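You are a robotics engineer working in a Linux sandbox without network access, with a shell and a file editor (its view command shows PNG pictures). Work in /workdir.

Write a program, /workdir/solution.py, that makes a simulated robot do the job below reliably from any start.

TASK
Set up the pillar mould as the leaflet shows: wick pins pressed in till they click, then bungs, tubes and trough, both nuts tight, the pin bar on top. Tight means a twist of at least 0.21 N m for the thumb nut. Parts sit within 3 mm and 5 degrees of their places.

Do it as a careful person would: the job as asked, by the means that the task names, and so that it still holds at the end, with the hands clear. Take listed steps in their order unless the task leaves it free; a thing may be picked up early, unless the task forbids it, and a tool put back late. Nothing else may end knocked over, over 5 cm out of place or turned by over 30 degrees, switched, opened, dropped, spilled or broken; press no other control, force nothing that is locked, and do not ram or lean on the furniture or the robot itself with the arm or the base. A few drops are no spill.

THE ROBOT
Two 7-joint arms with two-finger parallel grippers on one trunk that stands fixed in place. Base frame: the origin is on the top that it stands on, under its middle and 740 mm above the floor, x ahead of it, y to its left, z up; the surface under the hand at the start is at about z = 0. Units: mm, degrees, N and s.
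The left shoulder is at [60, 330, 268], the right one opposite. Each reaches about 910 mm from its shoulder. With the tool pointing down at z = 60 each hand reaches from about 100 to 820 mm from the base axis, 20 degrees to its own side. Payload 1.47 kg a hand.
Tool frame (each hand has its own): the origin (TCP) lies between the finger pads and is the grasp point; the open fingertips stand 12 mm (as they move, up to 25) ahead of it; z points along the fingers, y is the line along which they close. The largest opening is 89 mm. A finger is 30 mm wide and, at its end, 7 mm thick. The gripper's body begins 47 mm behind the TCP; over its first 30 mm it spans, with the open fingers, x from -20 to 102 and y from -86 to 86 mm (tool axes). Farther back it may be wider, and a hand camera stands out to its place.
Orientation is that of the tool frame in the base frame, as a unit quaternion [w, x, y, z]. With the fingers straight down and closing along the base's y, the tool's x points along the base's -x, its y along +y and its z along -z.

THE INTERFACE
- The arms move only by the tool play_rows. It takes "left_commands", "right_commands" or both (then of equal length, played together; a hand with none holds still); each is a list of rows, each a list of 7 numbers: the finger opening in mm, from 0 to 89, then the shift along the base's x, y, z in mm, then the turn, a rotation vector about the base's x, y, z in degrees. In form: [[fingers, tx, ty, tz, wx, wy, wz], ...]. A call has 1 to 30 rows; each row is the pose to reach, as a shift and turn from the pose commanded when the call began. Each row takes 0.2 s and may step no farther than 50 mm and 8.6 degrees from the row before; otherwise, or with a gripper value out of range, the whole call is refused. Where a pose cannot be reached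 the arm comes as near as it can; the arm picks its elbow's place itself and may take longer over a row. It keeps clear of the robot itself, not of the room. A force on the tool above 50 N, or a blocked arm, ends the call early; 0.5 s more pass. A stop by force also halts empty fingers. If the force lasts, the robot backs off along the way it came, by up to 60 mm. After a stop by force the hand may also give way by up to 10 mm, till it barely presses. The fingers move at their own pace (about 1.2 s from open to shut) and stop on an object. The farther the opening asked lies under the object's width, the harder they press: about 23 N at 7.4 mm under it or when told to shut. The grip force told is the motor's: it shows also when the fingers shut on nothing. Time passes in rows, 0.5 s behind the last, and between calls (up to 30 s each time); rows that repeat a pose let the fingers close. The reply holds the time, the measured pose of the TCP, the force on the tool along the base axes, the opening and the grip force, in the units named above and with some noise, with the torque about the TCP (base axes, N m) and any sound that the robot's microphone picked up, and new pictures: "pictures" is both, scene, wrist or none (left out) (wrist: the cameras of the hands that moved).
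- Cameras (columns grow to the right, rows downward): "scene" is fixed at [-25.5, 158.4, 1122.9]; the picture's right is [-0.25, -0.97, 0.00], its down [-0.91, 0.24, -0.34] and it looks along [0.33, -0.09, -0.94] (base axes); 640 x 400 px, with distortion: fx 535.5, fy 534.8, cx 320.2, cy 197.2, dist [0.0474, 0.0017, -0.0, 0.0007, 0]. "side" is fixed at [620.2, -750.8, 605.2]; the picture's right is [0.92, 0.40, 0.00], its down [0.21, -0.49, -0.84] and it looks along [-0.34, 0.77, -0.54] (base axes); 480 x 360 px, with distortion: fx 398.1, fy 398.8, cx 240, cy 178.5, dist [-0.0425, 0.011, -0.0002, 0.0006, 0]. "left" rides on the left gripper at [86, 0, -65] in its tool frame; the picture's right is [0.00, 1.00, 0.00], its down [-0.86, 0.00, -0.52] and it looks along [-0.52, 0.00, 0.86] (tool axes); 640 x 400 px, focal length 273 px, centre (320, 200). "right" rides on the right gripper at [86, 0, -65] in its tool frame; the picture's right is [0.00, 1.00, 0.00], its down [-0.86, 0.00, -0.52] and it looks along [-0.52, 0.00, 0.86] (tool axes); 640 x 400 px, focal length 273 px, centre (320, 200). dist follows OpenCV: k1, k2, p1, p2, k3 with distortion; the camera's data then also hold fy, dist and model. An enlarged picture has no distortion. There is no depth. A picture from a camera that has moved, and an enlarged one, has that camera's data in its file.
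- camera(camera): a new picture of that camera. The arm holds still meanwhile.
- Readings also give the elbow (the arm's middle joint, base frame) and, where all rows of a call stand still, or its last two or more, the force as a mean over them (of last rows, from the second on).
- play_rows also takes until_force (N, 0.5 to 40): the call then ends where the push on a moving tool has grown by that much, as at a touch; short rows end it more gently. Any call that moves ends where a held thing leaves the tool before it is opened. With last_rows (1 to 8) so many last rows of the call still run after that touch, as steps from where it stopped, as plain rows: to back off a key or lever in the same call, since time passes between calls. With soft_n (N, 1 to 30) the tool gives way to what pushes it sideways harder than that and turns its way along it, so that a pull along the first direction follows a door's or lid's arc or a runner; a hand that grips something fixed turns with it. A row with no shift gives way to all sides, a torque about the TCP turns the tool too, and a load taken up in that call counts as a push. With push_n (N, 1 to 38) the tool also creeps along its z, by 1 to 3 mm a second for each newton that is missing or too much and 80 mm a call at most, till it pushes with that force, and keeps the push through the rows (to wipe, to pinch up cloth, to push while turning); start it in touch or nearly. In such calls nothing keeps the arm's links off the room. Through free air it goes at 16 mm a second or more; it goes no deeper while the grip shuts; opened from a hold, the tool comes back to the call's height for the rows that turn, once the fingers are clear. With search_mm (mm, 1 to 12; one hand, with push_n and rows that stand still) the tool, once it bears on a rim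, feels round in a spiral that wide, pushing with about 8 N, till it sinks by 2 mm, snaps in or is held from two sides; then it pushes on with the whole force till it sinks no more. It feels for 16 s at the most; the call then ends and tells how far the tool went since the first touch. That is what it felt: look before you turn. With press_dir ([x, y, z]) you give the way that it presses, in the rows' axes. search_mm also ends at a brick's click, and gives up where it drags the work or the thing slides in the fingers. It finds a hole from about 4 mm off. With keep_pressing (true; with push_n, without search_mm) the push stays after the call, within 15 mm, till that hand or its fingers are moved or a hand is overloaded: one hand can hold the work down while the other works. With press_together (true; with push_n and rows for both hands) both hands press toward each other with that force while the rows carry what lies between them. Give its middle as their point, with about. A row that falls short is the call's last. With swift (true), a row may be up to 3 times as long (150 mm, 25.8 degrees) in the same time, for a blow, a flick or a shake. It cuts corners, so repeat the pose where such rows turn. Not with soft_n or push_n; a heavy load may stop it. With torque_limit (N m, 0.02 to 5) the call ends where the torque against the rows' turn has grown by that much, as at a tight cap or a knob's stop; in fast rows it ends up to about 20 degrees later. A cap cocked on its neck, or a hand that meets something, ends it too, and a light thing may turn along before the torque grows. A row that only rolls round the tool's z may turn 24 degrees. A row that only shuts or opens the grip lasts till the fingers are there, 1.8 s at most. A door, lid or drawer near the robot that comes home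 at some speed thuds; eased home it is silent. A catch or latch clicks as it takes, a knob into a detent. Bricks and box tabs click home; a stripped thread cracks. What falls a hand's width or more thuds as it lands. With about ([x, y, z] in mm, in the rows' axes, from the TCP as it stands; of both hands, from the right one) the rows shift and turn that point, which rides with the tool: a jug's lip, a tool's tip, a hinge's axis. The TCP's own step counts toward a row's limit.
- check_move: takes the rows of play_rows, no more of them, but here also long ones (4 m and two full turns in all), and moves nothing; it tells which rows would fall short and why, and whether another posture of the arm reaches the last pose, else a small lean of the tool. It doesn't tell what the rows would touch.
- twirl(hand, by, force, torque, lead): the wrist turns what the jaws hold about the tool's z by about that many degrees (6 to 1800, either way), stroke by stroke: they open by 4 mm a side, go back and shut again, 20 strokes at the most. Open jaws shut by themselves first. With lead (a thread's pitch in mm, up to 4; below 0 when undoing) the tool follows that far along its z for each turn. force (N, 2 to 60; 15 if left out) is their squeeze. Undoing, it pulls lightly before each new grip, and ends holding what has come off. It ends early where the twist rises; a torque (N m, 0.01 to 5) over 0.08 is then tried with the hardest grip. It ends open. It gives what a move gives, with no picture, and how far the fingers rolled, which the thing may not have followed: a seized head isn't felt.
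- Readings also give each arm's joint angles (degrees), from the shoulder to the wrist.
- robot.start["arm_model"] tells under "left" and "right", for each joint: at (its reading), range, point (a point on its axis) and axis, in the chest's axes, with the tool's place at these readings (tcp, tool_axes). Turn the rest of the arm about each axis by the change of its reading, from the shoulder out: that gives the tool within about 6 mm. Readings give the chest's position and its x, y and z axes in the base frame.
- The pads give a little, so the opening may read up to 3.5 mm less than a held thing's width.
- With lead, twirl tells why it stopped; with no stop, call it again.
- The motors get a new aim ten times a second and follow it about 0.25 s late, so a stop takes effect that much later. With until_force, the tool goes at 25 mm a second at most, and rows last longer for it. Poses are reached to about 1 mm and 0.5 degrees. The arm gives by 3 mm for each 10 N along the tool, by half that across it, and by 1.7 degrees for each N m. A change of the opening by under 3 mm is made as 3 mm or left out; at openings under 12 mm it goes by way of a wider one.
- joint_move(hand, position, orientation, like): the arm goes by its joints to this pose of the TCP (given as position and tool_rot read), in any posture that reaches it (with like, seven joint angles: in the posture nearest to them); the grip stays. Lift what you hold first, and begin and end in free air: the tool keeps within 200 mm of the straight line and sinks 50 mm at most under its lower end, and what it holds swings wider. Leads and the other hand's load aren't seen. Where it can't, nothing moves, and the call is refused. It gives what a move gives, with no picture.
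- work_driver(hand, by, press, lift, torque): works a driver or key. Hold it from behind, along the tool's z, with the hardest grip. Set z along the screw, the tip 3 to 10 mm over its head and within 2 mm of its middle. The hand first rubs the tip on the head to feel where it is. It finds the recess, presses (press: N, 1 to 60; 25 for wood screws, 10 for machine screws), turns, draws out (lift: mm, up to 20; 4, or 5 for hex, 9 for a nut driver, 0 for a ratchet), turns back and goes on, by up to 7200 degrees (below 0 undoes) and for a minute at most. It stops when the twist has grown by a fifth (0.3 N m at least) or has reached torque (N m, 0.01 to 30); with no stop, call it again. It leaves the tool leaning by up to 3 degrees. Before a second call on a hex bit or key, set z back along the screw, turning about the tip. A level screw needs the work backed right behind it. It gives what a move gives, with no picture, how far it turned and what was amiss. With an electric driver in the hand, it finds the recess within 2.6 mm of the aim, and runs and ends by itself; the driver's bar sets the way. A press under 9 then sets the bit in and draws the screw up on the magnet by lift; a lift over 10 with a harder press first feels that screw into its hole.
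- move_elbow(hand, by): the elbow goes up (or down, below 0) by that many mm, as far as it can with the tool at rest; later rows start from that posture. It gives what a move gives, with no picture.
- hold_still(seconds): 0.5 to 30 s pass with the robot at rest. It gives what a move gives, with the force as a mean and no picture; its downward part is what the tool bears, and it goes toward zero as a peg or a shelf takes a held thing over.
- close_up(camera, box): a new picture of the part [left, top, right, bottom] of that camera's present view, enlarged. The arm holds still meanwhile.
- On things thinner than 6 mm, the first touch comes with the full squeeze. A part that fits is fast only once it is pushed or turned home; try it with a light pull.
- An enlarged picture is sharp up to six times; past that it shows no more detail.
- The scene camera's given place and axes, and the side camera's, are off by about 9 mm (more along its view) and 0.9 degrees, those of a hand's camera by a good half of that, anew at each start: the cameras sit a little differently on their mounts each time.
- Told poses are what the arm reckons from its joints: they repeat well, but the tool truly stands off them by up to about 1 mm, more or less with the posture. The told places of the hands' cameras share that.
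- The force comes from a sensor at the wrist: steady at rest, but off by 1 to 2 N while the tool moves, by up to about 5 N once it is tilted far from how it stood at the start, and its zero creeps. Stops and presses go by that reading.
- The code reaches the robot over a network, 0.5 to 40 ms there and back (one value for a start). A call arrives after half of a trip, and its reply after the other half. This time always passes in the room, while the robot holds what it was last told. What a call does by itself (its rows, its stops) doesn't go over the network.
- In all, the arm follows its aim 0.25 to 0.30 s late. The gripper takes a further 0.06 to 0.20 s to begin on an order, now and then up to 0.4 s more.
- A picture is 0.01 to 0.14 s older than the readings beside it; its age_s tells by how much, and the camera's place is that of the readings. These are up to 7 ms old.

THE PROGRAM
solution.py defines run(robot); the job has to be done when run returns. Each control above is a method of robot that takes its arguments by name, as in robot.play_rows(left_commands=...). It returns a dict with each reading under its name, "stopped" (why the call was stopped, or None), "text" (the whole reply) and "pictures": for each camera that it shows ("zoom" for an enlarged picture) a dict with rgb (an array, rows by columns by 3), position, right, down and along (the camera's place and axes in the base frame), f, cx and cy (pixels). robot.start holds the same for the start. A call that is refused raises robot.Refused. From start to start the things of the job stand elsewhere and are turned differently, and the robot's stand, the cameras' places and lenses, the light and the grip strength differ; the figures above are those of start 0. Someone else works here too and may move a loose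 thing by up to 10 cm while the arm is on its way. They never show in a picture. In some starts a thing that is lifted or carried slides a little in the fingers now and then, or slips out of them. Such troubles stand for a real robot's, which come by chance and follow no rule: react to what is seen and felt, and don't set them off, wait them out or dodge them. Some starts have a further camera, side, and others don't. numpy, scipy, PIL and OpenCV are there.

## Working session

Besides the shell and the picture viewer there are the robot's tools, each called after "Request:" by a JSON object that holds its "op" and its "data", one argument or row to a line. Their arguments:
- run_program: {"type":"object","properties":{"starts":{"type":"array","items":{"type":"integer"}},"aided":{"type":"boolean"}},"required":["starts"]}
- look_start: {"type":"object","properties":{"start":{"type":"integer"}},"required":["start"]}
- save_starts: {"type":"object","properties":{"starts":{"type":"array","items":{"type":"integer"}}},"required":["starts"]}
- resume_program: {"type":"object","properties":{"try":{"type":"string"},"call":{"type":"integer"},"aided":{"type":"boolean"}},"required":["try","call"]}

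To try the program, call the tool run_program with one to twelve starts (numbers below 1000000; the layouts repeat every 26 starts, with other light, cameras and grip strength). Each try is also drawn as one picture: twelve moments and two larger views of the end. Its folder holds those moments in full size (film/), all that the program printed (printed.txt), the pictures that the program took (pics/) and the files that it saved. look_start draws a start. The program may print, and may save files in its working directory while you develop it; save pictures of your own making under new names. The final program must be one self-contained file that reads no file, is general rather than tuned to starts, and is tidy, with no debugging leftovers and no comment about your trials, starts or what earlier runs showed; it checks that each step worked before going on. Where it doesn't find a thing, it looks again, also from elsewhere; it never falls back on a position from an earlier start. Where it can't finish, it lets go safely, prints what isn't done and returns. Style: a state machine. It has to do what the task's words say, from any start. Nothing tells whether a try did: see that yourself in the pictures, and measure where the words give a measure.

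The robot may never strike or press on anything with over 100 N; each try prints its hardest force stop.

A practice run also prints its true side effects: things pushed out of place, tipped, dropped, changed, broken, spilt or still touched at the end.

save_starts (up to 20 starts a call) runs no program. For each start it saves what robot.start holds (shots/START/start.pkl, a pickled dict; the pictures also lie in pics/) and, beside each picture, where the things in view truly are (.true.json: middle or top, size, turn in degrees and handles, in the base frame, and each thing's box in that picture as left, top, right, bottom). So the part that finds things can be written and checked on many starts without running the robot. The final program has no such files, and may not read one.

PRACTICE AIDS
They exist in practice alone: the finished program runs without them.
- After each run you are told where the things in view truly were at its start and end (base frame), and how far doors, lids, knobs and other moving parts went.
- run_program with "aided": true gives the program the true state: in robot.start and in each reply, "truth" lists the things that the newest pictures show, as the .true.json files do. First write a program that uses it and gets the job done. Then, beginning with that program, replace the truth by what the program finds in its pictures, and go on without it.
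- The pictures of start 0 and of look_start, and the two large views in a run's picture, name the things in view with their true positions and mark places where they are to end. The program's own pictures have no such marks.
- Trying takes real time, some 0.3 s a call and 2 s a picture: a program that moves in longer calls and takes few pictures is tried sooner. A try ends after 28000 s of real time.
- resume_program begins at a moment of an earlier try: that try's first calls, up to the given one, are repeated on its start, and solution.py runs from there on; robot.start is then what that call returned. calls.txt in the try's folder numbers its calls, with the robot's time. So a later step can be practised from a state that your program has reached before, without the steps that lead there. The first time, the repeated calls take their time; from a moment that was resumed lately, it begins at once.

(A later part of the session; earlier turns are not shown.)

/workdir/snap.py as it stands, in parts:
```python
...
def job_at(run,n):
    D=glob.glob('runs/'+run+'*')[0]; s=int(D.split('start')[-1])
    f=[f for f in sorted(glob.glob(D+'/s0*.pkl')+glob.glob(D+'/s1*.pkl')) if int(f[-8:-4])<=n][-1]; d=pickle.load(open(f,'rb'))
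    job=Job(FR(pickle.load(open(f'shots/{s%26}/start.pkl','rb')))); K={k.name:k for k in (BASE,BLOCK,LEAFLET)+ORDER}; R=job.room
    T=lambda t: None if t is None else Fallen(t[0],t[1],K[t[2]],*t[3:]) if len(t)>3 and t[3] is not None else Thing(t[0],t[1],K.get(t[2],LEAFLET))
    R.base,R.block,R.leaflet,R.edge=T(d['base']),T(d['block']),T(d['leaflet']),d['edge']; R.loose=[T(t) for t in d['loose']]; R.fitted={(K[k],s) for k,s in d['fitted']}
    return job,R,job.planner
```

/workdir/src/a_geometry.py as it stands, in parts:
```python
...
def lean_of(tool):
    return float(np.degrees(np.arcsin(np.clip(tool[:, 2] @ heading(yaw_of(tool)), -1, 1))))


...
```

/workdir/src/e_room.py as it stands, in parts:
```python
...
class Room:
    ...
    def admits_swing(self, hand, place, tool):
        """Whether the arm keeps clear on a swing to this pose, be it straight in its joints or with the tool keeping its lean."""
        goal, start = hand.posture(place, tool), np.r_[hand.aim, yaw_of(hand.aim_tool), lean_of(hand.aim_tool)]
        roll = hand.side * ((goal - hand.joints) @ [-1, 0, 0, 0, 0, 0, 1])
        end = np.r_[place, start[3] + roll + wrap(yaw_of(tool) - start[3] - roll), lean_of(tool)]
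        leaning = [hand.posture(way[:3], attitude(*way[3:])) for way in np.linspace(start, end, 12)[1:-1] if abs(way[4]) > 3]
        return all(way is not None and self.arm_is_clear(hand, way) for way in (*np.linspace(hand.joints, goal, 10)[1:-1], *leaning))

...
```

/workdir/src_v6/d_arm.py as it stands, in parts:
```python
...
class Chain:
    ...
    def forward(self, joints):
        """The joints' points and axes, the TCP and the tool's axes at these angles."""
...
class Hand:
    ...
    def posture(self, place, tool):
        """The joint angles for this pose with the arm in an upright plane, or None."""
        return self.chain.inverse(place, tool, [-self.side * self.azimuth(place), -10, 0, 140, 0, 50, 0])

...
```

```bash
cd /workdir; cat src/c_find.py src/c_pose.py
```

```text
# ---------------------------------------------------------------- finding things

def tints(colours):
    """Red against green, green against blue, and brightness, as logarithms."""
    logs = np.log(colours + 8)
    return np.stack([logs[..., 0] - logs[..., 1], logs[..., 1] - logs[..., 2], logs[..., 1]], -1)


def wood_tint(rgb):
    """The tint of the table top, which is what most of the warm pixels show."""
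    tint = tints(cv2.blur(rgb, (5, 5))[::4, ::4]).reshape(-1, 3)
    wooden = tint[(tint[:, 0] > 0.15) & (tint[:, 1] > 0.15) & (tint[:, 2] > 3.7)]
    return np.median(wooden if len(wooden) > 100 else tint, axis=0)


def qualities(colours, wood):
    """How red, tan, grey and so on these colours are: 0 for the table, about 1 for a part."""
    tint = tints(colours)
    reddish, golden, light = tint[..., 0], tint[..., 1], tint[..., 2] - wood[2]
    hue = golden - reddish * wood[1] / wood[0]
    grey = np.clip((0.7 - (reddish + golden) / (wood[0] + wood[1])) / 0.45, 0, 1)
    green = np.clip((0.25 * golden + wood[0] - 0.33 - reddish) / 0.15, 0, 1)
    glare = np.clip((light - 0.5) / 0.3, 0, 1)
    tan = np.minimum(hue / 0.13, (wood[0] + 0.02 - reddish) / 0.1)
    return {"red": -hue / 0.6, "tan": tan * (1 - grey), "grey": grey, "green": green * (1 - glare),
            "brass": np.maximum((hue - 0.15) / 0.3 * (1 - grey), glare), "dark": (-light - 0.3) / 0.6}


def overhead(views, centre, half, step):
    """Qualities of the level patch round centre, as most of the views see them, and their places."""
    layers = {}
    for view in views:
        colours, places = view.plan(centre, half, step)
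        unseen = ~view.shows(places) | view.behind_fingers(places)
        for name, layer in qualities(cv2.GaussianBlur(colours, (0, 0), 0.6), view.wood).items():
            layers.setdefault(name, []).append(np.where(unseen, np.inf, np.clip(layer, 0, 1)))
    seen = np.isfinite(layers["red"]).sum(0)
    middle = np.stack([np.maximum(seen - 1, 0) // 2, seen // 2]).clip(0, len(views) - 1)
    maps = {name: np.where(seen > 0, np.take_along_axis(np.sort(stack, 0), middle, 0).mean(0), 0).astype(np.float32)
            for name, stack in layers.items()}
    return dict(maps, seen=seen > 0), places


def band(layer, step, inner, outer):
    """The mean of a layer between two radii round each cell."""
    reach = int(outer / step) + 1
    distance = np.hypot(*np.mgrid[-reach:reach + 1, -reach:reach + 1]) * step
    kernel = np.clip((outer - distance) / step + 0.5, 0, 1) * np.clip((distance - inner) / step + 0.5, 0, 1)
    return cv2.filter2D(layer, -1, kernel / kernel.sum())


def round_score(kind, maps, step):
    """How well each cell does as the middle of this round thing."""
    if kind is BUNG:
        return band(maps["red"], step, 3, 13) - band(maps["red"], step, 22, 28)
    if kind is NUT:
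        return band(maps["brass"], step, 5, 13) - band(maps["brass"], step, 20, 26)
    rim = band(maps["grey"], step, 14, 16) - band(maps["grey"], step, 18, 21)
    hollow = band(maps["dark"], step, -1, 12) - band(maps["dark"], step, 14.5, 16)
    return 1.5 * np.minimum(rim, hollow)


def long_score(kind, maps, step, yaw):
    """How well each cell does as the middle of this long thing, lying at this yaw."""
    layer = maps[{BASE: "green", BLOCK: "tan", BAR: "tan"}.get(kind, "grey")]
    side = int(np.hypot(*layer.shape))
    spin = np.array([heading(yaw + 90), heading(yaw)])[:, 1::-1]
    warp = np.c_[spin, side / 2 - spin @ (np.array(layer.shape[::-1]) - 1) / 2]
    upright = cv2.warpAffine(np.dstack([layer, maps["seen"]]).astype(np.float32), warp, (side, side))

    def mean(length, width, along=0.0, across=0.0):
        box = cv2.blur(upright, (2 * round(width / step / 2 - 0.5) + 1, 2 * round(length / step / 2 - 0.5) + 1))
        return np.roll(box[..., 0] / (0.3 + 0.7 * np.maximum(box[..., 1], 0.45)), (-round(along / step), -round(across / step)), (0, 1))

    near, far = (mean(kind.length, 10, across=way * (kind.width / 2 + 10)) for way in (1, -1))
    ends = sum(mean(20, kind.width, along=way * (kind.length / 2 + 12)) for way in (1, -1))
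    flanks = near + 1 - far if kind is LEAFLET else np.maximum(near, far)
    score = mean(kind.length, kind.width - 2) - 0.15 * ends - flanks
    return cv2.warpAffine(score, warp, layer.shape[::-1], flags=cv2.INTER_LINEAR | cv2.WARP_INVERSE_MAP)


def search(kind, views, centre, half, least=0.5):
    """Poses where this kind of thing stands in the level patch round centre, the likeliest first."""
    step = 3.0 if kind.long else 1.5
    level = {TROUGH: 6.0, BUNG: 15.0}.get(kind, kind.height)
    maps, places = overhead(views, centre + level * UP, np.add(half, kind.length / 2 + 15), step)
    yaws = np.arange(0, 180, 2.5) if kind.long else [0.0]
    scores = np.array([long_score(kind, maps, step, yaw) if kind.long else round_score(kind, maps, step) for yaw in yaws])
    score, which = scores.max(0), scores.argmax(0)
    score[(np.abs(places - at(centre, 0))[..., :2] > half).any(-1)] = 0
    score *= score == maximum_filter(score, 7)
    found = []
    for cell in np.argsort(-score, axis=None)[:np.count_nonzero(score > least)]:
        place = places.reshape(-1, 3)[cell]
        if all(apart(place, other.centre) > max(0.6 * kind.length, 28) for other in found):
            found.append(Pose(at(place, centre[2]), float(yaws[which.flat[cell]])))
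    return found


def table_edge(views):
    """How far to the left the table top is seen to reach: a wall may stand right behind it."""
    layers = []
    for view in views:
        colours, places = view.plan(np.array([330.0, 680.0, 0.0]), (200, 300), 2.0)
        unseen = ~view.shows(places) | view.behind_fingers(places)
        layers.append(np.ma.array(tints(colours)[..., :2].sum(-1), mask=unseen))
    colour = np.ma.vstack(layers)
    profile = np.where(colour.count(0) > 40, np.ma.median(colour, axis=0).filled(0), 0)
    return float(places[0, np.cumsum(profile - 0.68 * np.median(profile[:40])).argmax(), 1])



# ---------------------------------------------------------------- things that have fallen

FLANKS = {PIN: 3.6, TUBE: 15.5}
BORES = {BUNG: (5.5, 2.25), NUT: (3.7, 3.7)}
TINT_SCALE = np.array([5.0, 5.0, 1.6])


def climb(score, middles, axes, length, reach):
    """Improves poses by random steps that shrink from reach mm; gives the best one and its score."""
    chance = np.random.default_rng(0)
    for size in np.geomspace(reach, 0.25, 30):
        steps = chance.normal(0, size, (2, len(axes), max(24, 400 // len(axes)), 3))
        steps[:, :, 0] = 0
        middles, axes = middles[:, None] + 0.6 * steps[0], unit(axes[:, None] + steps[1] * 2 / length)
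        values = score(middles.reshape(-1, 3), axes.reshape(-1, 3), size).reshape(steps.shape[1:3])
        kept = np.argsort(-values.max(1))[:max(len(values) * 7 // 8, 1)]
        middles, axes = (part[kept, values[kept].argmax(1)] for part in (middles, axes))
    return middles[0], axes[0], float(values.max())


def lump_layers(view, kind):
    """Where the picture has the colour of a bung or a nut (0 to 1), and the logarithm of its red."""
    colours = cv2.GaussianBlur(view.rgb, (0, 0), 0.8)
    quality = qualities(colours, view.wood)
    mask = 2 * quality["red"] - 0.3
    if kind is NUT:
        mask = np.clip((np.log((colours[..., 1] + 2) / (colours[..., 2] + 2)) - view.wood[1] - 0.32) / 0.3, 0, 1)
        mask = np.maximum(mask, quality["brass"] * np.minimum(8 * cv2.GaussianBlur(mask, (0, 0), view.f / 60), 1))
    return np.clip(mask, 0, 1).astype(np.float32), np.log(colours[..., 0] + 8)


def lump_score(kind, views, layers, middles, axes, blur):
    """How well the outline and the bore of a bung or nut in these poses fit the pictures."""
    heights, radii = (np.array(RIMS[kind]) - [kind.height / 2, 0]).T
    total = 0.0
    for view, (mask, light) in zip(views, layers):
        sight = unit(middles[0] - view.place)
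        across = unit(np.cross(sight, view.axes[1]))
        ways = heading(np.arange(0, 360, 15.0))[:, :2] @ np.array([across, np.cross(sight, across)])
        along, facing = axes @ ways.T, -axes @ sight
        spokes = ways - along[..., None] * axes[:, None]
        rim = (along[..., None] * heights + np.linalg.norm(spokes, axis=-1)[..., None] * radii).argmax(-1)
        spokes = unit(spokes)
        points = middles[:, None] + heights[rim, None] * axes[:, None] + radii[rim, None] * spokes
        for step in (0.5 + 0.4 * blur, 1.5 + blur):
            total += (view.sample(points - step * ways, mask) - 0.5 * view.sample(points + step * ways, mask)).mean(1) / 2
        end = (middles + np.sign(facing)[:, None] * axes * kind.height / 2)[:, None]
        bore = np.take(BORES[kind], (facing > 0).astype(int))[:, None, None]
        inside, outside = (view.sample(end + radius * spokes[:, ::2], light) for radius in (0.6 * bore, bore + 1.2 + 0.6 * blur))
        total += 0.4 * np.minimum(2 * np.abs(facing), 1) * (np.clip((outside - inside) / 0.6, -1, 1).mean(1) - 0.4)
    lowest = (middles[:, 2:] + axes[:, 2:] * heights - np.hypot(axes[:, :1], axes[:, 1:2]) * radii).min(1)
    return total / len(views) + 0.03 * np.minimum(lowest + 1.5, 0)


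def find_lumps(kind, views, centre, half):
    """Bungs or nuts round centre, however they lie, as (middle, axis, score)."""
    layers = [lump_layers(view, kind) for view in views]
    side, heights = np.arange(-half, half + 1, 3.0), np.arange(4, 150, 3.0)
    grid = at(centre, 0) + np.stack(np.meshgrid(side, side, heights, indexing="ij"), -1)
    axes = unit(np.array([way for way in product((-1, 0, 1), repeat=3) if any(way)] + 3 * [UP, -UP]))
    found, hints, untried = [], [mask.copy() for mask, _ in layers], np.ones(grid.shape[:3], bool)
    for _ in range(8):
        hull = np.sort([view.sample(grid.reshape(-1, len(heights), 3), hint) for view, hint in zip(views, hints)], 0)
        hull = (0.4 * hull[0] + 0.6 * hull[1]).reshape(untried.shape)
        peak, bulk = best_place((gaussian_filter(hull, 2.2) - 0.6 * gaussian_filter(hull, (8, 8, 2))) * untried, grid)
        if bulk < 0.22:
            break
        middle, axis, score = climb(partial(lump_score, kind, views, layers), np.tile(peak, (len(axes), 1)), axes, 40, 4.0)
        found.append((middle, axis, score))
        untried &= np.linalg.norm(grid - peak, axis=-1) > 14
        for view, hint in zip(views, hints) if score > 0.75 else ():
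            cv2.circle(hint, view.project(middle).astype(int).tolist(), int(17 / view.grain(middle)), 0, -1)
    return found


def unlike(one, other):
    """How far apart two tints are; 1 is a plain difference."""
    return np.linalg.norm((one - other) * TINT_SCALE, axis=-1)


def metallic(tint, wood):
    return np.clip((0.8 - (tint[..., 0] + tint[..., 1]) / (wood[0] + wood[1])) / 0.4, 0, 1)


def streak(kind, middle, left, right, wood):
    """From 0 to 1: whether these tints are bare metal that stands out from what is on both sides."""
    metal = metallic(middle, wood)
    if kind is PIN:
        return metal * np.tanh(np.minimum(unlike(middle, left), unlike(middle, right)))
    return metal * np.prod([np.tanh(np.maximum((middle - side) @ [0, -2.5, 2.5], 0)) for side in (left, right)], 0) ** 0.5


def rod_score(kind, views, middles, axes, blur):
    """How well a pin or tube in these poses follows an even streak of bare metal that stops at both ends."""
    radius, half = kind.width / 2, kind.height / 2
    stations = np.r_[np.linspace(2 + blur - half, half - 2 - blur, 16), -half - 2 - blur, half + 2 + blur, -half - 9, half + 9]
    line, scores = middles[:, None] + stations[:, None] * axes[:, None], []
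    for view in views:
        across = unit(np.cross(axes, middles - view.place))[:, None]
        face = np.cross(axes[:, None], across)
        left, right = (tints(view.sample(line + way * FLANKS[kind] * across)) for way in (-1, 1))
        lanes = np.array([tints(view.sample(line + radius * (share * across + np.sqrt(1 - share ** 2) * face))) for share in (-0.4, 0, 0.4)])
        found = streak(kind, lanes, left, right, view.wood).mean(0)
        if kind is PIN:
            scores.append(found[:, :16].mean(1) + 0.15 * (found[:, [0, 15]].mean(1) - 3 * found[:, 16:].mean(1)))
        else:
            even = np.exp(-1.5 * unlike(lanes[:, :, :16], np.median(lanes[:, :, :16], axis=2, keepdims=True)).mean(0))
            ends = np.tanh(unlike(lanes[:, :, [0, 15]], lanes[:, :, 16:18])) * even[:, [0, 15]]
            scores.append(0.7 * (found[:, :16] * even).mean(1) + 0.4 * ends.mean((0, 2)))
    lowest = middles[:, 2] - half * np.abs(axes[:, 2]) - radius * np.hypot(axes[:, 0], axes[:, 1])
    return 0.7 * np.mean(scores, 0) + 0.3 * np.min(scores, 0) + 0.03 * np.minimum(lowest + 0.5, 0)


def streaks_in(view, kind, centre, half):
    """Where this picture, laid flat, shows streaks as long as a pin or tube: their ends, the likeliest first."""
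    step, count, found = FLANKS[kind] / 4, round(kind.height / 4), []
    along, across = np.arange(-half, half, 4.0), np.arange(-half, half, step)
    for yaw in np.arange(0, 180, 1.5 if kind is PIN else 6):
        places = at(centre, 12) + along[:, None, None] * heading(yaw) + across[None, :, None] * heading(yaw + 90)
        tint = tints(cv2.blur(view.sample(places), (1, 3)))
        layer = streak(kind, tint, np.roll(tint, 4, 1), np.roll(tint, -4, 1), view.wood) * view.shows(places)
        score = 2.5 * cv2.blur(layer, (3, count)) - 2.25 * cv2.blur(layer, (3, count * 3 // 2))
        peaks = (score == maximum_filter(score, (count, 9))) & (score > 0.15)
        found += [(value, place, yaw) for value, place in zip(score[peaks], places[peaks])]
    kept = []
    for _, place, yaw in sorted(found, key=lambda one: -one[0]):
        if all(abs(wrap(yaw - way, 180)) > 12 or apart(place, other) > 0.4 * kind.height for other, way in kept):
            kept.append((place, yaw))
    return [place + np.outer([-0.5, 0.5], kind.height * heading(yaw)) for place, yaw in kept[:4]]


def find_rods(kind, views, centre, half):
    """Pins or tubes that lie round centre, as (middle, axis, score)."""
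    score, found = partial(rod_score, kind, views), []
    heights = np.array(list(product(np.r_[0:30:2.0, 30:70:4.0] + kind.width / 2, repeat=2)))
    for view in views:
        for ends in streaks_in(view, kind, centre, half + 0.8 * kind.height):
            first, second = (view.at_height(end, z[:, None]) for end, z in zip(ends, heights.T))
            middles, axes = (first + second) / 2, unit(second - first)
            best = np.argsort(-score(middles, axes, 5))[:6]
            found.append(climb(score, middles[best], axes[best], kind.height, 2 + kind.width / 6))
    return found


def find_standing_tubes(views, centre, half):
    """Tubes that stand round centre, on the table or on something, as (middle, axis, score)."""
    layers = [overhead(views, at(centre, z + TUBE.height), half + 25, 1.0) for z in np.arange(0, 40, 2.0)]
    score = np.array([round_score(TUBE, maps, 1.0) for maps, _ in layers])
    peaks = (score == maximum_filter(score, (41, 25, 25))) & (score > 0.5)
    tops = np.array([places for _, places in layers])[peaks]
    return [(top - TUBE.height / 2 * UP, UP, value) for top, value in zip(tops, score[peaks])]


def locate(kind, views, centre, half, strictness=1.0):
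    """The things of this kind that views from several sides show round centre, the likeliest first."""
    if len(views) < 2:
        return []
    if kind.long:
        return [Thing(pose.centre, pose.yaw, kind) for z in (0, kind.seat) for pose in search(kind, views, at(centre, z), half, 0.4)]
    found = (find_lumps if kind in BORES else find_rods)(kind, views, centre, half)
    found += find_standing_tubes(views, centre, half) if kind is TUBE else []
    things = []
    for middle, axis, score in sorted(found, key=lambda one: -one[2]):
        if score > strictness * (0.56 if kind in FLANKS else 0.67) and all(apart(middle, other.middle()) > 15 for other in things):
            foot = middle - kind.height / 2 * axis
            level = next((z for z in (0, BASE.height, BLOCK.height) if abs(foot[2] - z) < 2.5), foot[2])
            things.append(Thing(at(middle, level), 0.0, kind) if axis[2] > 0.97 else Fallen(foot, bearing(axis), kind, axis))
    return things


def pointedness(view, end, outward):
    """Whether a pin's edges run together at its end near this place (1) or not (-0.7); 0 where no end shows."""
    along, across = np.arange(-22, 14, 0.25), np.arange(-7, 7.1, 0.25)
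    strip = end + along[:, None, None] * outward + across[:, None] * unit(np.cross(outward, end - view.place))
    ahead, aside = np.gradient(tints(cv2.GaussianBlur(view.sample(strip), (0, 0), 1.3)) * TINT_SCALE, axis=(0, 1))
    tensor = np.array([ahead * ahead, ahead * aside, aside * aside]).sum(-1)
    edges = np.sqrt(np.median(tensor[2, 16:64], axis=0))
    middle = max(range(18, len(across) - 18), key=lambda lane: min(edges[lane - 9:lane - 4].max(), edges[lane + 5:lane + 10].max())
                 + edges[lane - 9:lane + 10].mean() - edges[[lane - 13, lane + 13]].mean())
    tapering = parallel = 0.0
    for side in (1, -1):
        lengthwise, mixed, crosswise = gaussian_filter(tensor[:, :, middle + side * np.arange(1, 11)].sum(-1), (0, 1))
        slant = side * np.degrees(np.arctan2(2 * mixed, crosswise - lengthwise)) / 2
        share = np.minimum(np.sqrt(crosswise / (np.median(crosswise[16:64]) + 1e-9)), 0.5)
        tapering += share * np.exp(-((slant - 14) / 7.5) ** 2)
        parallel += share * np.exp(-(slant / 8.5) ** 2)
    if not view.shows(strip).all() or view.behind_fingers(end) or parallel[24:64].mean() < 0.45 or parallel[112:138].mean() > 0.25:
        return 0.0
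    return float(np.clip((np.convolve(tapering, np.ones(14) / 14, "same")[52:112].max() - 0.4) / 0.2, -0.7, 1))
```

```bash
cd /workdir; cat src/d_arm.py; cat snap.py; cat dv.py; cat brief.sh; cat inject.txt; cat dbg2.py
```

```text
# ---------------------------------------------------------------- the arms

class Chain:
    """One arm's kinematics, from the model that the robot gives at the start."""

    def __init__(self, start, name):
        model, chest = start["arm_model"][name], np.array(start["chest position"], float)
        to_base = np.array(start["chest axes"], float).T
        self.zero, self.limits = np.array(model["at"], float), np.array(model["range"], float)
        self.points = np.array(model["point"], float) @ to_base.T + chest
        self.axes = np.array(model["axis"], float) @ to_base.T
        self.axes /= np.linalg.norm(self.axes, axis=1, keepdims=True)
        self.tcp = to_base @ model["tcp"] + chest
        self.tool = Rotation.from_matrix(to_base @ np.array(model["tool_axes"], float).T).as_matrix()

    def forward(self, joints):
        """The joints' points and axes, the TCP and the tool's axes at these angles."""
        turns = turn(self.axes * (joints - self.zero)[:, None])
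        spin, shift, points, axes = np.eye(3), np.zeros(3), [], []
        for point, axis, own in zip(self.points, self.axes, turns):
            points.append(spin @ point + shift)
            axes.append(spin @ axis)
            spin = spin @ own
            shift = points[-1] - spin @ point
        return np.array(points), np.array(axes), spin @ self.tcp + shift, spin @ self.tool

    def inverse(self, place, tool, seed, locked=2):
        """Angles near the seed that reach the pose without rolling the upper arm, or None."""
        joints = np.array(seed, float)
        freedom = np.where(np.arange(7) == locked, 0.02, 1.0)
        for _ in range(40):
            points, axes, tcp, now = self.forward(joints)
            miss = np.r_[(place - tcp) / 300, np.radians(turn_of(tool @ now.T))]
            if np.linalg.norm(miss) < 1e-3:
                joints[6] = wrap(joints[6])
                inside = (joints > self.limits[:, 0] + 2) & (joints < self.limits[:, 1] - 2)
                return joints if inside.all() else None
            slope = np.vstack([np.cross(axes, tcp - points).T / 300, axes.T]) * freedom
            step = np.degrees(freedom * (slope.T @ np.linalg.solve(slope @ slope.T + 1e-3 * np.eye(6), miss)))
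            joints += step * min(1.0, 25 / np.abs(step).max())
        return None


class Stuck(Exception):
    """The job cannot go on."""


class Slipped(Exception):
    """The held thing has left the fingers."""


class Ear:
    """Keeps count of the pins that are home by their sounds: a snap as one goes in, a pop as one springs out."""

    def __init__(self):
        self.home, self.last = 0, None

    def hear(self, text):
        for self.last in re.findall(r"snap|pop", " ".join(re.findall(r"heard: (.*)", text))):
            self.home += 1 if self.last == "snap" else -1


class Hand:
    """One arm with its gripper and camera. It keeps the pose last commanded as its aim."""

    def __init__(self, robot, name, ear):
        self.robot, self.name, self.side = robot, name, 1 if name == "left" else -1
        self.chain = Chain(robot.start, name)
        self.shoulder = at(self.chain.points[0], 0)
        self.mount, self.wood, self.opening, self.loaded, self.ear = np.zeros(6), None, 89.0, False, ear
        self.read(robot.start)
        self.aim, self.aim_tool = self.place, self.tool

    def read(self, reply):
        w, x, y, z = reply[self.name + "_tool_rot"]
        self.place, self.tool = np.array(reply[self.name + "_position"], float), Rotation.from_quat([x, y, z, w]).as_matrix()
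        self.joints, self.gap = np.array(reply[self.name + "_joint angles"], float), reply[self.name + "_finger_gap"]
        self.stopped, self.text = reply["stopped"], reply["text"]
        self.touched = "as much as was asked" in self.text
        self.ear.hear(self.text)
        if self.loaded and ("left the tool" in self.text or self.gap < self.opening + 1.5):
            self.aim, self.aim_tool, self.loaded = self.place, self.tool, False
            raise Slipped

    def follow(self, reply, place, tool, straight=True):
        """Takes in the reply to a move toward this pose, and tells whether the hand got there.

        The motors ignore the last millimetre of a move, so only a miss across its way corrects the aim.
        """
        way = place - self.aim
        self.read(reply)
        miss, twist = self.place - place, turn_of(self.tool @ tool.T)
        short = way * (miss @ way) / max(way @ way, 1.0)
        arrived = not self.stopped and np.linalg.norm(miss) < 4 and np.linalg.norm(twist) < 2
        if arrived:
            trust = (0.3 if np.linalg.norm(miss - short) < 1 else 0.7) * (straight and np.linalg.norm(way) > 5)
            self.aim, self.aim_tool = place + trust * (miss - short), turn(trust * twist) @ tool
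        elif self.touched and np.linalg.norm(twist) < 2:
            self.aim, self.aim_tool = place + short, tool
        else:
            self.aim, self.aim_tool = self.place, self.tool
        return arrived

    def is_at(self, place, tool):
        return np.linalg.norm(place - self.aim) < 1.5 and np.linalg.norm(turn_of(tool @ self.aim_tool.T)) < 0.7

    def eye(self):
        return self.place + self.tool @ (CAMERA_AT + self.mount[:3])

    def azimuth(self, place):
        return bearing(place - self.shoulder)

    def posture(self, place, tool):
        """The joint angles for this pose with the arm in an upright plane, or None."""
        return self.chain.inverse(place, tool, [-self.side * self.azimuth(place), -10, 0, 140, 0, 50, 0])

    def row(self, place, tool):
        return [float(value) for value in (self.opening, *(place - self.aim), *turn_of(tool @ self.aim_tool.T))]

    def reaches(self, places, tool):
        reply = self.robot.check_move(**{self.name + "_commands": [self.row(place, tool) for place in places]})
        return "fall short" not in reply["text"]

    def move(self, place, tool=None, step=40.0, **options):
        """Goes straight to the pose, step mm a row; False where it was stopped or fell short."""
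        tool = self.aim_tool if tool is None else tool
        while True:
            whole = np.array(self.row(place, tool))
            if np.abs(whole[1:]).max() < 0.12:
                return True
            count = int(max(1, np.ceil(np.linalg.norm(whole[1:4]) / step), np.ceil(np.linalg.norm(whole[4:]) / 7.5)))
            rows = [np.r_[whole[0], whole[1:] * k / count] for k in range(1, min(count, 30) + 1)]
            reply = self.robot.play_rows(**{self.name + "_commands": [row.tolist() for row in rows]}, **options)
            arrived = self.follow(reply, self.aim + rows[-1][1:4], turn(rows[-1][4:]) @ self.aim_tool)
            if not arrived or count <= 30:
                return arrived

    def feel(self, place, tool=None, force=4.0, step=5.0):
        """Goes slowly to the pose; False where it touched something on the way."""
        return self.move(place, tool, step, until_force=force)

    def push(self, place, tool, force):
        """Presses down for a moment, steering back to this pose, off which the load bends the arm."""
        shift, twist = at(place - self.place, 0), turn_of(tool @ self.tool.T)
        rows = [[self.opening, *map(float, share * np.r_[shift, twist])] for share in (0.4, 0.8, 1, 1)]
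        self.read(self.robot.play_rows(**{self.name + "_commands": rows}, push_n=force, press_dir=[0, 0, -1]))
        self.aim, self.aim_tool = at(self.aim + shift, self.place[2]), turn(twist) @ self.aim_tool

    def wipe(self, stroke, force, **options):
        """Moves level by this stroke while it presses down."""
        shares = np.r_[0, 0, np.linspace(0, 1, int(np.clip(np.linalg.norm(stroke) / 2.5, 2, 28)))]
        rows = [[self.opening, *map(float, share * stroke), 0.0, 0.0, 0.0] for share in shares]
        self.read(self.robot.play_rows(**{self.name + "_commands": rows}, push_n=force, press_dir=[0, 0, -1], **options))
        self.aim, self.aim_tool = self.place, self.tool

    def swing(self, place, tool):
        """Goes by the joints to the pose; False where the arm finds no way."""
        x, y, z, w = Rotation.from_matrix(tool).as_quat().tolist()
        try:
            reply = self.robot.joint_move(hand=self.name, position=place.tolist(), orientation=[w, x, y, z],
                                          like=self.posture(place, tool).tolist())
        except self.robot.Refused:
            self.stopped = None
            return False
        if not reply["stopped"]:
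            self.read(reply)
            reply = self.robot.hold_still(seconds=0.5)
        return self.follow(reply, place, tool, straight=False)

    def grip(self, opening):
        self.opening, self.loaded = float(opening), False
        self.read(self.robot.play_rows(**{self.name + "_commands": [self.row(self.aim, self.aim_tool)] * 2}))

    def twirl(self, **options):
        self.read(self.robot.twirl(hand=self.name, **options))
        self.aim, self.aim_tool, self.opening = self.place, self.tool, float(self.gap)

    def look(self, target=None, span=None):
        """A picture: the whole view, or enlarged so that it shows span mm round the target."""
        seen = None if target is None else (turn(self.mount[3:]) @ CAMERA_AXES
                                            @ (self.tool.T @ (target - self.place) - CAMERA_AT - self.mount[:3]))
        size = 40 if seen is None else int(np.clip(np.ceil(FOCAL * span / max(seen[2], 1) / 5), 7, 40))
        if size == 40:
            reply = self.robot.camera(camera=self.name)
        else:
            half = size * np.array([8, 5])
            middle = np.clip(PICTURE / 2 + FOCAL * seen[:2] / seen[2], half, PICTURE - half).astype(int)
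            reply = self.robot.close_up(camera=self.name, box=[*map(int, middle - half), *map(int, middle + half)])
        view = View(reply["pictures"][self.name if size == 40 else "zoom"], self.place, self.gap, self.mount)
        if self.wood is not None:
            view.wood[:2] = self.wood
        return view


from dv import *
class FR:
    def __init__(s,st): s.start=st
def job_at(run,n):
    D=glob.glob('runs/'+run+'*')[0]; s=int(D.split('start')[-1])
    f=[f for f in sorted(glob.glob(D+'/s0*.pkl')+glob.glob(D+'/s1*.pkl')) if int(f[-8:-4])<=n][-1]; d=pickle.load(open(f,'rb'))
    job=Job(FR(pickle.load(open(f'shots/{s%26}/start.pkl','rb')))); K={k.name:k for k in (BASE,BLOCK,LEAFLET)+ORDER}; R=job.room
    T=lambda t: None if t is None else Fallen(t[0],t[1],K[t[2]],*t[3:]) if len(t)>3 and t[3] is not None else Thing(t[0],t[1],K.get(t[2],LEAFLET))
    R.base,R.block,R.leaflet,R.edge=T(d['base']),T(d['block']),T(d['leaflet']),d['edge']; R.loose=[T(t) for t in d['loose']]; R.fitted={(K[k],s) for k,s in d['fitted']}
    return job,R,job.planner
import pickle,glob,sys,time
for f in sorted(glob.glob('/workdir/src/[a-z]_*.py')): exec(compile(open(f).read(),f,'exec'))
from truth import truth
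np.set_printoptions(precision=2,suppress=True,linewidth=170)
def ld(f,mount=None):
    v=View.__new__(View); v.__dict__=pickle.load(open(f,'rb'))
    if isinstance(v.rgb,bytes): v.rgb=cv2.imdecode(np.frombuffer(v.rgb,'u1'),1)[...,::-1]
    v.rgb=np.ascontiguousarray(v.rgb,'f4')
    if not hasattr(v,'wood'): v.wood=wood_tint(v.rgb)
    if not hasattr(v,'gap'): v.gap=89
    if mount is not None: v.set_mount(mount)
    return v
def tile(ims,out,cols,scale=1):
    h=max(i.shape[0] for i in ims); w=max(i.shape[1] for i in ims); rows=(len(ims)+cols-1)//cols
    M=np.zeros((rows*h,cols*w,3),'u1')
    for k,i in enumerate(ims):
        if i.ndim==2: i=np.dstack([i]*3)
        M[k//cols*h:k//cols*h+i.shape[0],k%cols*w:k%cols*w+i.shape[1]]=np.clip(i,0,255)
    cv2.imwrite(out,cv2.resize(M[...,::-1],None,fx=scale,fy=scale,interpolation=cv2.INTER_AREA if scale<1 else cv2.INTER_CUBIC))
#!/bin/bash
# brief.sh run : one line per plan
for D in "$@"; do echo "== $D"; python3 - $D <<'F'
import sys,re,glob
D=glob.glob('runs/'+sys.argv[1])[0]; out=[]; cur=''; n=0
for l in open(D+'/spy.txt'):
    m=re.match(r'(\d+) (\w+)',l)
    if m:
        n=m.group(1); z=re.search(r't[\d.]+ \[[^,]*, [^,]*, ([^\]]*)\]',l)
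        if 'TOUCH' in l: cur+=f' T{z.group(1)}'
        if 'left the tool' in l: pass
        if 'push_=' in l: cur+=' p' if not cur.endswith('p') else 'p'
        if 'twirl' in l: cur+=f' w{float(z.group(1)):.0f}'+('!' if 'rose to' in l else '')
        h=re.search(r'heard: ([^\']*)',l)
        if h: cur+=' '+h.group(1).upper()+'@'+n
        for k,t in (('REFUSED','REFUSED'),('out of reach','SHORT'),('fall short','chk-short'),('passed its limit','OVERLOAD'),('was blocked','BLOCKED'),('left the','LEFT')):
            if k in l: cur+=f' {t}@{n}'
    elif '# PLAN' in l:
        out.append(cur); p=l.split(); cur=f"{n}: {p[2]} {float(p[3]):.0f} {p[4][0]} ({float(p[5][1:]):.0f} {float(p[6]):.0f})"+(f" lean{float(p[10]):.0f}" if float(p[10]) else '')+(' RELAY' if p[17]!='None' else '')
    elif '# marks' in l and 'NONE' in l: cur+=f' nomark@{l.split()[2]}'
    elif '# search' in l and 'NONE' in l: cur+=f' no-{l.split()[2]}@{l.split()[3]}'
    elif '# slid' in l and 'None' not in l:
        v=[float(x) for x in re.findall(r'-?\d+\.\d*(?:e-?\d+)?',l)]
        if max(map(abs,v[:2]))>0.6 or abs(v[-1])>0.3: cur+=' slid(%.1f,%.1f,%.1f)@%s'%(v[0],v[1],v[-1],n)
    elif '# >' in l and re.search(r'(approach|grasp|check\w*|carry|lift) -> (choose|look_again|recover|\w*lost\w*)',l): cur+=' ['+l.split('> ',1)[1].strip().replace(' ','')+']'
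    elif '# NOTE' in l: cur+=' {'+l.split('NOTE')[1].strip()+'}'
    elif '# END' in l: cur+=' '+l.strip()[2:]
out.append(cur); print('\n'.join(o for o in out if o))
F
done
import os
START=int(os.getcwd().split('start')[-1]); _rng=np.random.default_rng(START+SEED); DOOM=[None]; CLOCK=[0]
_read=Hand.read
def _read2(self,reply):
    CLOCK[0]=reply['clock']; _read(self,reply)
Hand.read=_read2
_lift=Job.lift
def lift(self):
    left=RATES.get(START,{}); k=self.kind.name; DOOM[0]=None
    if _rng.random()<left.get(k,0): DOOM[0]=CLOCK[0]+6; left[k]*=0.5
    return _lift(self)
Job.lift=lift
def _doomed(name):
    f=getattr(Hand,name)
    def g(self,*a,**k):
        if self.loaded and DOOM[0] and (CLOCK[0]>DOOM[0] or name=='swing'):
            DOOM[0]=None
            if name=='swing': self.move(self.aim+_rng.uniform(0.1,0.85)*(a[0]-self.aim))
            log('NOTE inject'); self.grip(self.gap+8); raise Slipped
        return f(self,*a,**k)
    setattr(Hand,name,g)
for _n in ('move','swing'): _doomed(_n)
_grip=Hand.grip
def _grip2(self,o):
    DOOM[0]=None; _grip(self,o)
Hand.grip=_grip2
_count=Job.count
def _count2(self,step,most):
    if step.startswith('fitting') and _t.time()-self.robot.t0>CAP: raise Stuck('harness time cap')
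    _count(self,step,most)
Job.count=_count2
def exp(job): job.run()


# ======== debugging harness (not part of the final program)
import pickle as _p, time as _t, traceback as _tb
def log(*a):
    with open('spy.txt','a') as f, np.printoptions(precision=1,suppress=True,linewidth=200): print('   #',*a,file=f)
class Spy:
    def __init__(s,r): s._r=r; s.start=r.start; s.Refused=r.Refused; s.n=0; s.t0=_t.time()
    def __getattr__(s,name):
        f=getattr(s._r,name)
        def g(**k):
            s.n+=1
            try: r=f(**k)
            except Exception as e:
                open('spy.txt','a').write(f'{s.n} {name} REFUSED {e}\n'); raise
            h='left' if 'left_commands' in k or 'left' in (k.get('hand'),k.get('camera')) else 'right'
            extra=[l[:260].replace('the force on the tool changed by as much as was asked; the commanded pose now lies on the row\'s line, as far along as the tool got','TOUCH') for l in r['text'].split('\n') if not l.startswith(('left_','right_','chest','clock','left joints','right joints','head pan','hardest press','stops so far','taken','every row')) and 'of its own' not in l]
            opts=''.join(f' {a[:5]}={b}' for a,b in k.items() if not a.endswith('commands') and a not in('hand','camera','box','position','orientation','like'))
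            s_=f"{s.n} {name[:6]} {h[0]}{opts}"
            if h+'_position' in r and name not in('camera','close_up','check_move'): s_+=f" t{r['clock']} {r[h+'_position']} F{r[h+'_force']} T{r[h+'_wrist_torque']} g{r[h+'_finger_gap']} J{[round(x) for x in r[h+'_joint angles']]}"
            if r.get('truth') and name in('camera','close_up'): _p.dump(r['truth'],open(f't{s.n:04d}.pkl','wb'))
            open('spy.txt','a').write(s_+(f' {extra}' if extra else '')+'\n')
            return r
        return g
_look=Hand.look
def _look2(self,*a,**k):
    v=_look(self,*a,**k); d=dict(v.__dict__); d['rgb']=cv2.imencode('.jpg',v.rgb[...,::-1].astype('u1'),[1,96,cv2.IMWRITE_JPEG_SAMPLING_FACTOR,0x111111])[1].tobytes()
    v.n=self.robot.n; _p.dump(d,open(f'v{v.n:04d}.pkl','wb')); return v
Hand.look=_look2
def _fmt(p): return None if p is None else f'({p.centre[0]:.1f} {p.centre[1]:.1f} {p.centre[2]:.0f} {p.yaw:.1f})'
_fm=find_marks
def find_marks(view,pose,marks,slack):
    f=_fm(view,pose,marks,slack)
    _p.dump((pose.centre,pose.yaw,(marks.places,marks.z,marks.radius,marks.shade.__name__),slack),open(f'm{view.n:04d}.pkl','wb'))
    log('marks',view.n,f'r{marks.radius}',' '.join('%d:%.1f,%.1f'%(a,*(c-pose.point(a))[:2]) for a,c in f) or 'NONE'); return f
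_se=search
def search(kind,views,*a):
    t=_t.time(); f=_se(kind,views,*a); log('search',kind.name,views[0].n,' '.join(_fmt(p) for p in f[:7]) or 'NONE'); return f
_lo=locate
def locate(kind,views,centre,half,st):
    f=_lo(kind,views,centre,half,st); log('NOTE' if half<100 or not f else '','locate',kind.name,[v.n for v in views],' '.join('%.0f,%.0f,%.0f/%.0f'%(*t.middle(),t.tilt() if isinstance(t,Fallen) else 0) for t in f[:3]) or 'NONE'); return f
_pt=pointedness
def pointedness(v,e,o):
    r=_pt(v,e,o); _p.dump((e,o),open(f'e{v.n:04d}.pkl','wb')); log('NOTE pt',v.n,'%.1f'%r); return r
def _trace(name):
    f=getattr(Job,name)
    def g(self,*a,**k):
        r=f(self,*a,**k); P=self.plan
        if name=='choose' and r and P: log('PLAN',P.thing.kind.name,self.slot,P.hand.name,_fmt(P.thing),'lean',P.lean,'yaw %.0f %.0f room %.1f'%(P.yaw,P.end_yaw,P.room),'spot',_fmt(P.spot),'real %.0f'%(_t.time()-self.robot.t0),type(P).__name__,'end %.0f'%P.end_lean,'low',getattr(P,'height',None))
        if name=='lift': log('hold',self.hold.centre,'%.2f'%self.hold.yaw)
        if name=='has_slid' and r: log('NOTE slid')
        if name=='reseat': log('NOTE reseat',self.slot,r.__name__)
        if name=='sound_out_pin': log('NOTE out %.1f'%np.linalg.norm(self.hold.centre))
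        if name=='calibrate': log('mount',a[0].mount,_fmt(self.room.base),self.room.edge)
        if name in STATES:
            log('>',name,'->',getattr(r,'__name__',r))
            _p.dump(self.snapshot(getattr(r,'__name__',None)),open(f's{self.robot.n:04d}.pkl','wb'))
        return r
    g.__name__=name; setattr(Job,name,g)
STATES=[n for n in 'survey choose approach grasp lift set_down slide carry feed insert roll_over tighten let_go check inspect look_again recover reseat hunt take_up stand shove tell_ends'.split() if hasattr(Job,n)]
for _n in STATES+['has_slid','press_tip','sound_out_pin','calibrate']:
    if hasattr(Job,_n): _trace(_n)
def _snap(self,state):
    R=self.room; T=lambda t: None if t is None else (t.centre,t.yaw,t.kind.name if hasattr(t,'kind') else None,getattr(t,'axis',None),getattr(t,"sure",0.0))
    return dict(state=state,base=T(R.base),block=T(R.block),leaflet=T(R.leaflet),edge=R.edge,loose=[T(t) for t in R.loose],fitted=[(k.name,s) for k,s in R.fitted],
                hands=[(h.mount,h.wood,h.opening,h in self.parked) for h in self.hands])
Job.snapshot=_snap
def restore(job,d):
    K={k.name:k for k in (BASE,BLOCK,LEAFLET)+ORDER}; R=job.room
    T=lambda t: None if t is None else Fallen(t[0],t[1],K[t[2]],*t[3:]) if len(t)>3 and t[3] is not None else Thing(t[0],t[1],K.get(t[2],LEAFLET))
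    R.base,R.block,R.leaflet,R.edge=T(d['base']),T(d['block']),T(d['leaflet']),d['edge']; R.loose=[T(t) for t in d['loose']]; R.fitted={(K[k],s) for k,s in d['fitted']}
    job.ear.home=sum(k is PIN for k,s in R.fitted)
    for h,(m,w,o,p) in zip(job.hands,d['hands']):
        h.mount,h.wood,h.opening=m,w,o
        if p: job.parked.add(h)
def run(robot):
    job=Job(Spy(robot))
    if RESUME:
        restore(job,_p.loads(RESUME)); job.survey=lambda: job.choose
    job.run(); log('END real %.0f'%(_t.time()-job.robot.t0))

_follow=Hand.follow
def _follow2(self,reply,place,tool,straight=True):
    way=place-self.aim; r=_follow(self,reply,place,tool,straight)
    if r: open('miss.txt','a').write(' '.join('%.2f'%x for x in (self.robot.n,self.side,straight,*way,*(self.place-place),*place))+'\n')
    return r
Hand.follow=_follow2
```

```bash
cd /workdir; grep -m3 -n "joint_" runs/058_start134/spy.txt | cut -c1-400; grep -n "joint_" runs/058_start134/spy.txt | grep -v "t[0-9.]* \[.*\]$" | head -5 | cut -c1-500; head -c 1500 runs/058_start134/calls.txt; grep -m2 joint_move runs/058_start134/calls.txt | cut -c1-600; cat t7.py
```

```text
2:2 joint_ r t5.6 [427.8, -231.9, 379.2] F[0.4, 0.1, -0.6] T[-0.02, 0.04, 0.0] g88.8 J[15, -30, 0, 125, 0, 71, 0]
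5:5 joint_ r t8.9 [390.1, -519.1, 380.0] F[-0.1, 0.3, -0.5] T[-0.06, -0.02, -0.02] g88.8 J[-29, -31, -1, 125, 0, 71, 0]
8:8 joint_ r t11.7 [190.4, -686.1, 380.1] F[0.1, -0.2, 0.1] T[0.04, 0.02, 0.0] g88.8 J[-69, -31, 0, 125, 0, 71, 0]
415:296 joint_move REFUSED it found no way there; nothing moved
1 2.5 s play_rows
2 5.6 s joint_move
3 6.6 s hold_still
4 6.6 s camera
5 8.9 s joint_move
6 9.9 s hold_still
7 10.0 s camera
8 11.7 s joint_move
9 12.7 s hold_still
10 12.7 s camera
11 16.0 s joint_move
12 17.0 s hold_still
13 17.0 s camera
14 19.0 s joint_move
15 20.0 s hold_still
16 20.0 s camera
17 21.0 s play_rows
18 21.0 s camera
19 23.6 s joint_move
20 24.6 s hold_still
21 24.6 s camera
22 26.5 s joint_move
23 27.5 s hold_still
24 27.5 s camera
25 32.7 s joint_move
26 33.7 s hold_still
27 33.7 s close_up
28 37.0 s play_rows
29 37.1 s close_up
30 41.3 s play_rows
31 41.3 s close_up
32 44.6 s play_rows
33 44.6 s close_up
34 46.4 s play_rows
35 48.7 s play_rows
36 48.7 s close_up
37 50.0 s play_rows
38 52.5 s joint_move
39 53.5 s hold_still
40 57.1 s joint_move
41 58.1 s hold_still
42 58.1 s camera
43 59.6 s joint_move
44 60.6 s hold_still
45 61.3 s play_rows
46 61.3 s camera
47 62.2 s play_rows
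48 64.5 s joint_move
49 65.5 s hold_still
50 65.5 s close_up
51 68.8 s play_rows
52 68.8 s close_up
53 72.2 s play_rows
54 72.2 s close_up
55 75.5 s play_rows
56 75.5 s close_up
57 77.2 s play_rows
58 79.6 s play_rows
59 79.6 s close_up
60 80.9 s play_rows
61 106.2 s joint_move
62 107.2 s hold_still
63 108.2 s play_rows
64 110.1 s play_rows
65 110.1 s close_up
66 110.3 s check_move
67 115.3 s play_rows
68 115.3 s close_up
69 116.0 s play_rows
70 121.4 s play_rows
71 122.9 s play_rows
72 125.0 s play_rows
73 126.1 s play_rows
74 127.8 s play_rows
75 129.5 s joint_move
76 130.5 s hol2 5.6 s joint_move
5 8.9 s joint_move
from dv import *
class FR:
    def __init__(s,st): s.start=st
def room_of(s):
    T=truth(s); st=pickle.load(open(f'shots/{s}/start.pkl','rb')); J=Job(FR(st)); R=J.room
    P=lambda t,k,z=0: Thing(at(t['centre'],z),t['yaw']%180,k)
    R.base=P(T['base'][0],BASE); by=R.base.centre[1]
    R.edge=525 if by<-50 else 625 if by<40 else 725 if by<140 else 825
    R.leaflet=Thing(np.array([max(R.base.centre[0]+175,max(t['centre'][0] for k in('tube','bung','nut') for t in T.get(k,[]) if abs(t['centre'][1]-by)<230 or k=='x' ) +30 if False else 0),by,0]),90,LEAFLET)
    for k in (BUNG,TUBE,TROUGH,BAR,NUT): R.loose+=[P(t,k) for t in T.get(k.name,[])]
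    pins=np.array([t['centre'] for t in T['pin']]); yaw=T['pin'][0]['yaw']%180; al=(pins-pins[0])@heading(yaw)
    c=pins[0]+heading(yaw)*(al.max()-80); R.block=Thing(at(c,0),yaw,BLOCK)
    R.loose+=[Thing(R.block.point(a,6),yaw,PIN) for a in BLOCK.marks.places]
    return J
for s in map(int,sys.argv[1:]):
    J=room_of(s); R=J.room; out=[]; t=time.time()
    for k in ORDER:
        o=''
        for slot in sorted(k.slots,key=TURNS.get(k)):
            for _ in range(5):
                if not any(x.kind is k for x in R.loose): R.fitted.add((k,slot)); break
                p=J.planner.make_room(k) or J.planner.plan(k,slot)
                if not p: o+=' FAIL'+str([x.centre[:2] for x in R.loose if x.kind is k]); R.fitted.add((k,slot)); break
                o+=' '+(p.thing.kind.name.upper() if p.thing.kind is not k else '')+p.hand.name[0]+(f'{p.lean:+.0f}' if p.lean else '')+(f'/{p.room:.0f}' if p.room<10 else '')
                th=p.thing; R.loose.remove(th)
                if p.spot: R.loose.append(p.spot); o+=f'>{apart(p.spot.centre,th.centre):.0f}'
                else: R.fitted.add((k,slot)); break
        out.append(k.name[:2]+':'+o)
    print(s,'|'.join(out),'%.0fs'%(time.time()-t),flush=True)
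```

```bash
cd /workdir; cat > t62.py <<'E'
from snap import *
import re
def swings(run):
    D=glob.glob('runs/'+run+'*')[0]; last={}
    for l in open(D+'/spy.txt'):
        m=re.match(r'(\d+) (\w+) (\w).* t[\d.]+ (\[[^\]]*\]) F(\[[^\]]*\]).* J(\[[^\]]*\])',l)
        if not m: continue
        n,name,h,p,F,Jt=m.groups(); Jt=np.array(eval(Jt),float)
        if name=='joint_' and h in last: yield int(n),h,last[h],Jt,l
        last[h]=Jt
for run in sys.argv[1:]:
    J,R,P=job_at(run,5000); rej=[]; tot=0; lean=0
    for n,h,a,b,l in swings(run):
        hand=J.left if h=='l' else J.right
        _,_,p0,t0=hand.chain.forward(a); _,_,p1,t1=hand.chain.forward(b)
        hand.aim,hand.aim_tool,hand.joints=p0,t0,a; tot+=1
        if hand.posture(p1,t1) is None: continue
        lean+=abs(lean_of(t0))>3 or abs(lean_of(t1))>3
        if not R.admits_swing(hand,p1,t1): rej.append((n,h,round(lean_of(t0)),round(lean_of(t1))))
    print(run,R.edge,tot,lean,rej,flush=True)
E
(timeout 200 python3 t62.py 058_start134 058_start131 058_start141 058_start146 058_start149 &  timeout 200 python3 t62.py 058_start155 058_start137 058_start151 058_start138 058_start153; wait); for s in 131 134; do grep -n -i "lean\|forearm\|press" runs/058_start$s/printed.txt | head; grep "joint_" runs/058_start$s/spy.txt | grep "\['" | cut -c1-420; done
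```

```text
058_start155 674.0 75 32 []
058_start134 524.0 105 43 [(107, 'l', -30, -13), (219, 'l', -55, -29), (234, 'l', -30, 1), (472, 'l', -29, 1)]
058_start137 522.0 57 22 []
058_start131 526.0 57 26 []
058_start151 626.0 83 24 []
058_start141 674.0 125 33 []
058_start146 774.0 71 31 [(753, 'l', 0, -15)]
058_start138 674.0 139 32 []
058_start149 524.0 60 18 []
058_start153 626.0 321 58 []
171 joint_ l t305.8 [344.5, 117.1, 265.4] F[-0.2, -0.5, -0.6] T[0.04, -0.02, 0.01] g4.1 J[42, -37, -17, 149, 20, 53, -70] ['the left forearm leant on something, up to 49 N', 'stopped (left hand): the arm was blocked (forearm on something outside); the commanded pose is now the measured one']
106 joint_ l t184.2 [347.8, 188.7, 274.7] F[-0.4, 0.7, -0.6] T[-0.11, -0.07, 0.04] g3.7 J[27, -48, -14, 155, 16, 55, -60] ['the left forearm leant on something, up to 39 N', 'stopped (left hand): the arm was blocked (forearm on something outside); the commanded pose is now the measured one']
107 joint_ l t185.8 [360.2, 205.3, 290.6] F[-0.5, 0.8, 0.1] T[-0.09, -0.09, 0.0] g0.0 J[22, -41, -3, 145, 4, 64, -24] ['heard: thud', 'stopped (left hand): the held thing left the tool; the commanded pose is now the measured one']
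233 joint_ l t431.2 [330.5, 152.5, 272.5] F[-0.9, 0.1, -0.4] T[0.01, -0.14, 0.1] g3.9 J[31, -46, -11, 154, 20, 56, -65] ['the left forearm leant on something, up to 45 N', 'stopped (left hand): the arm was blocked (forearm on something outside); the commanded pose is now the measured one']
```

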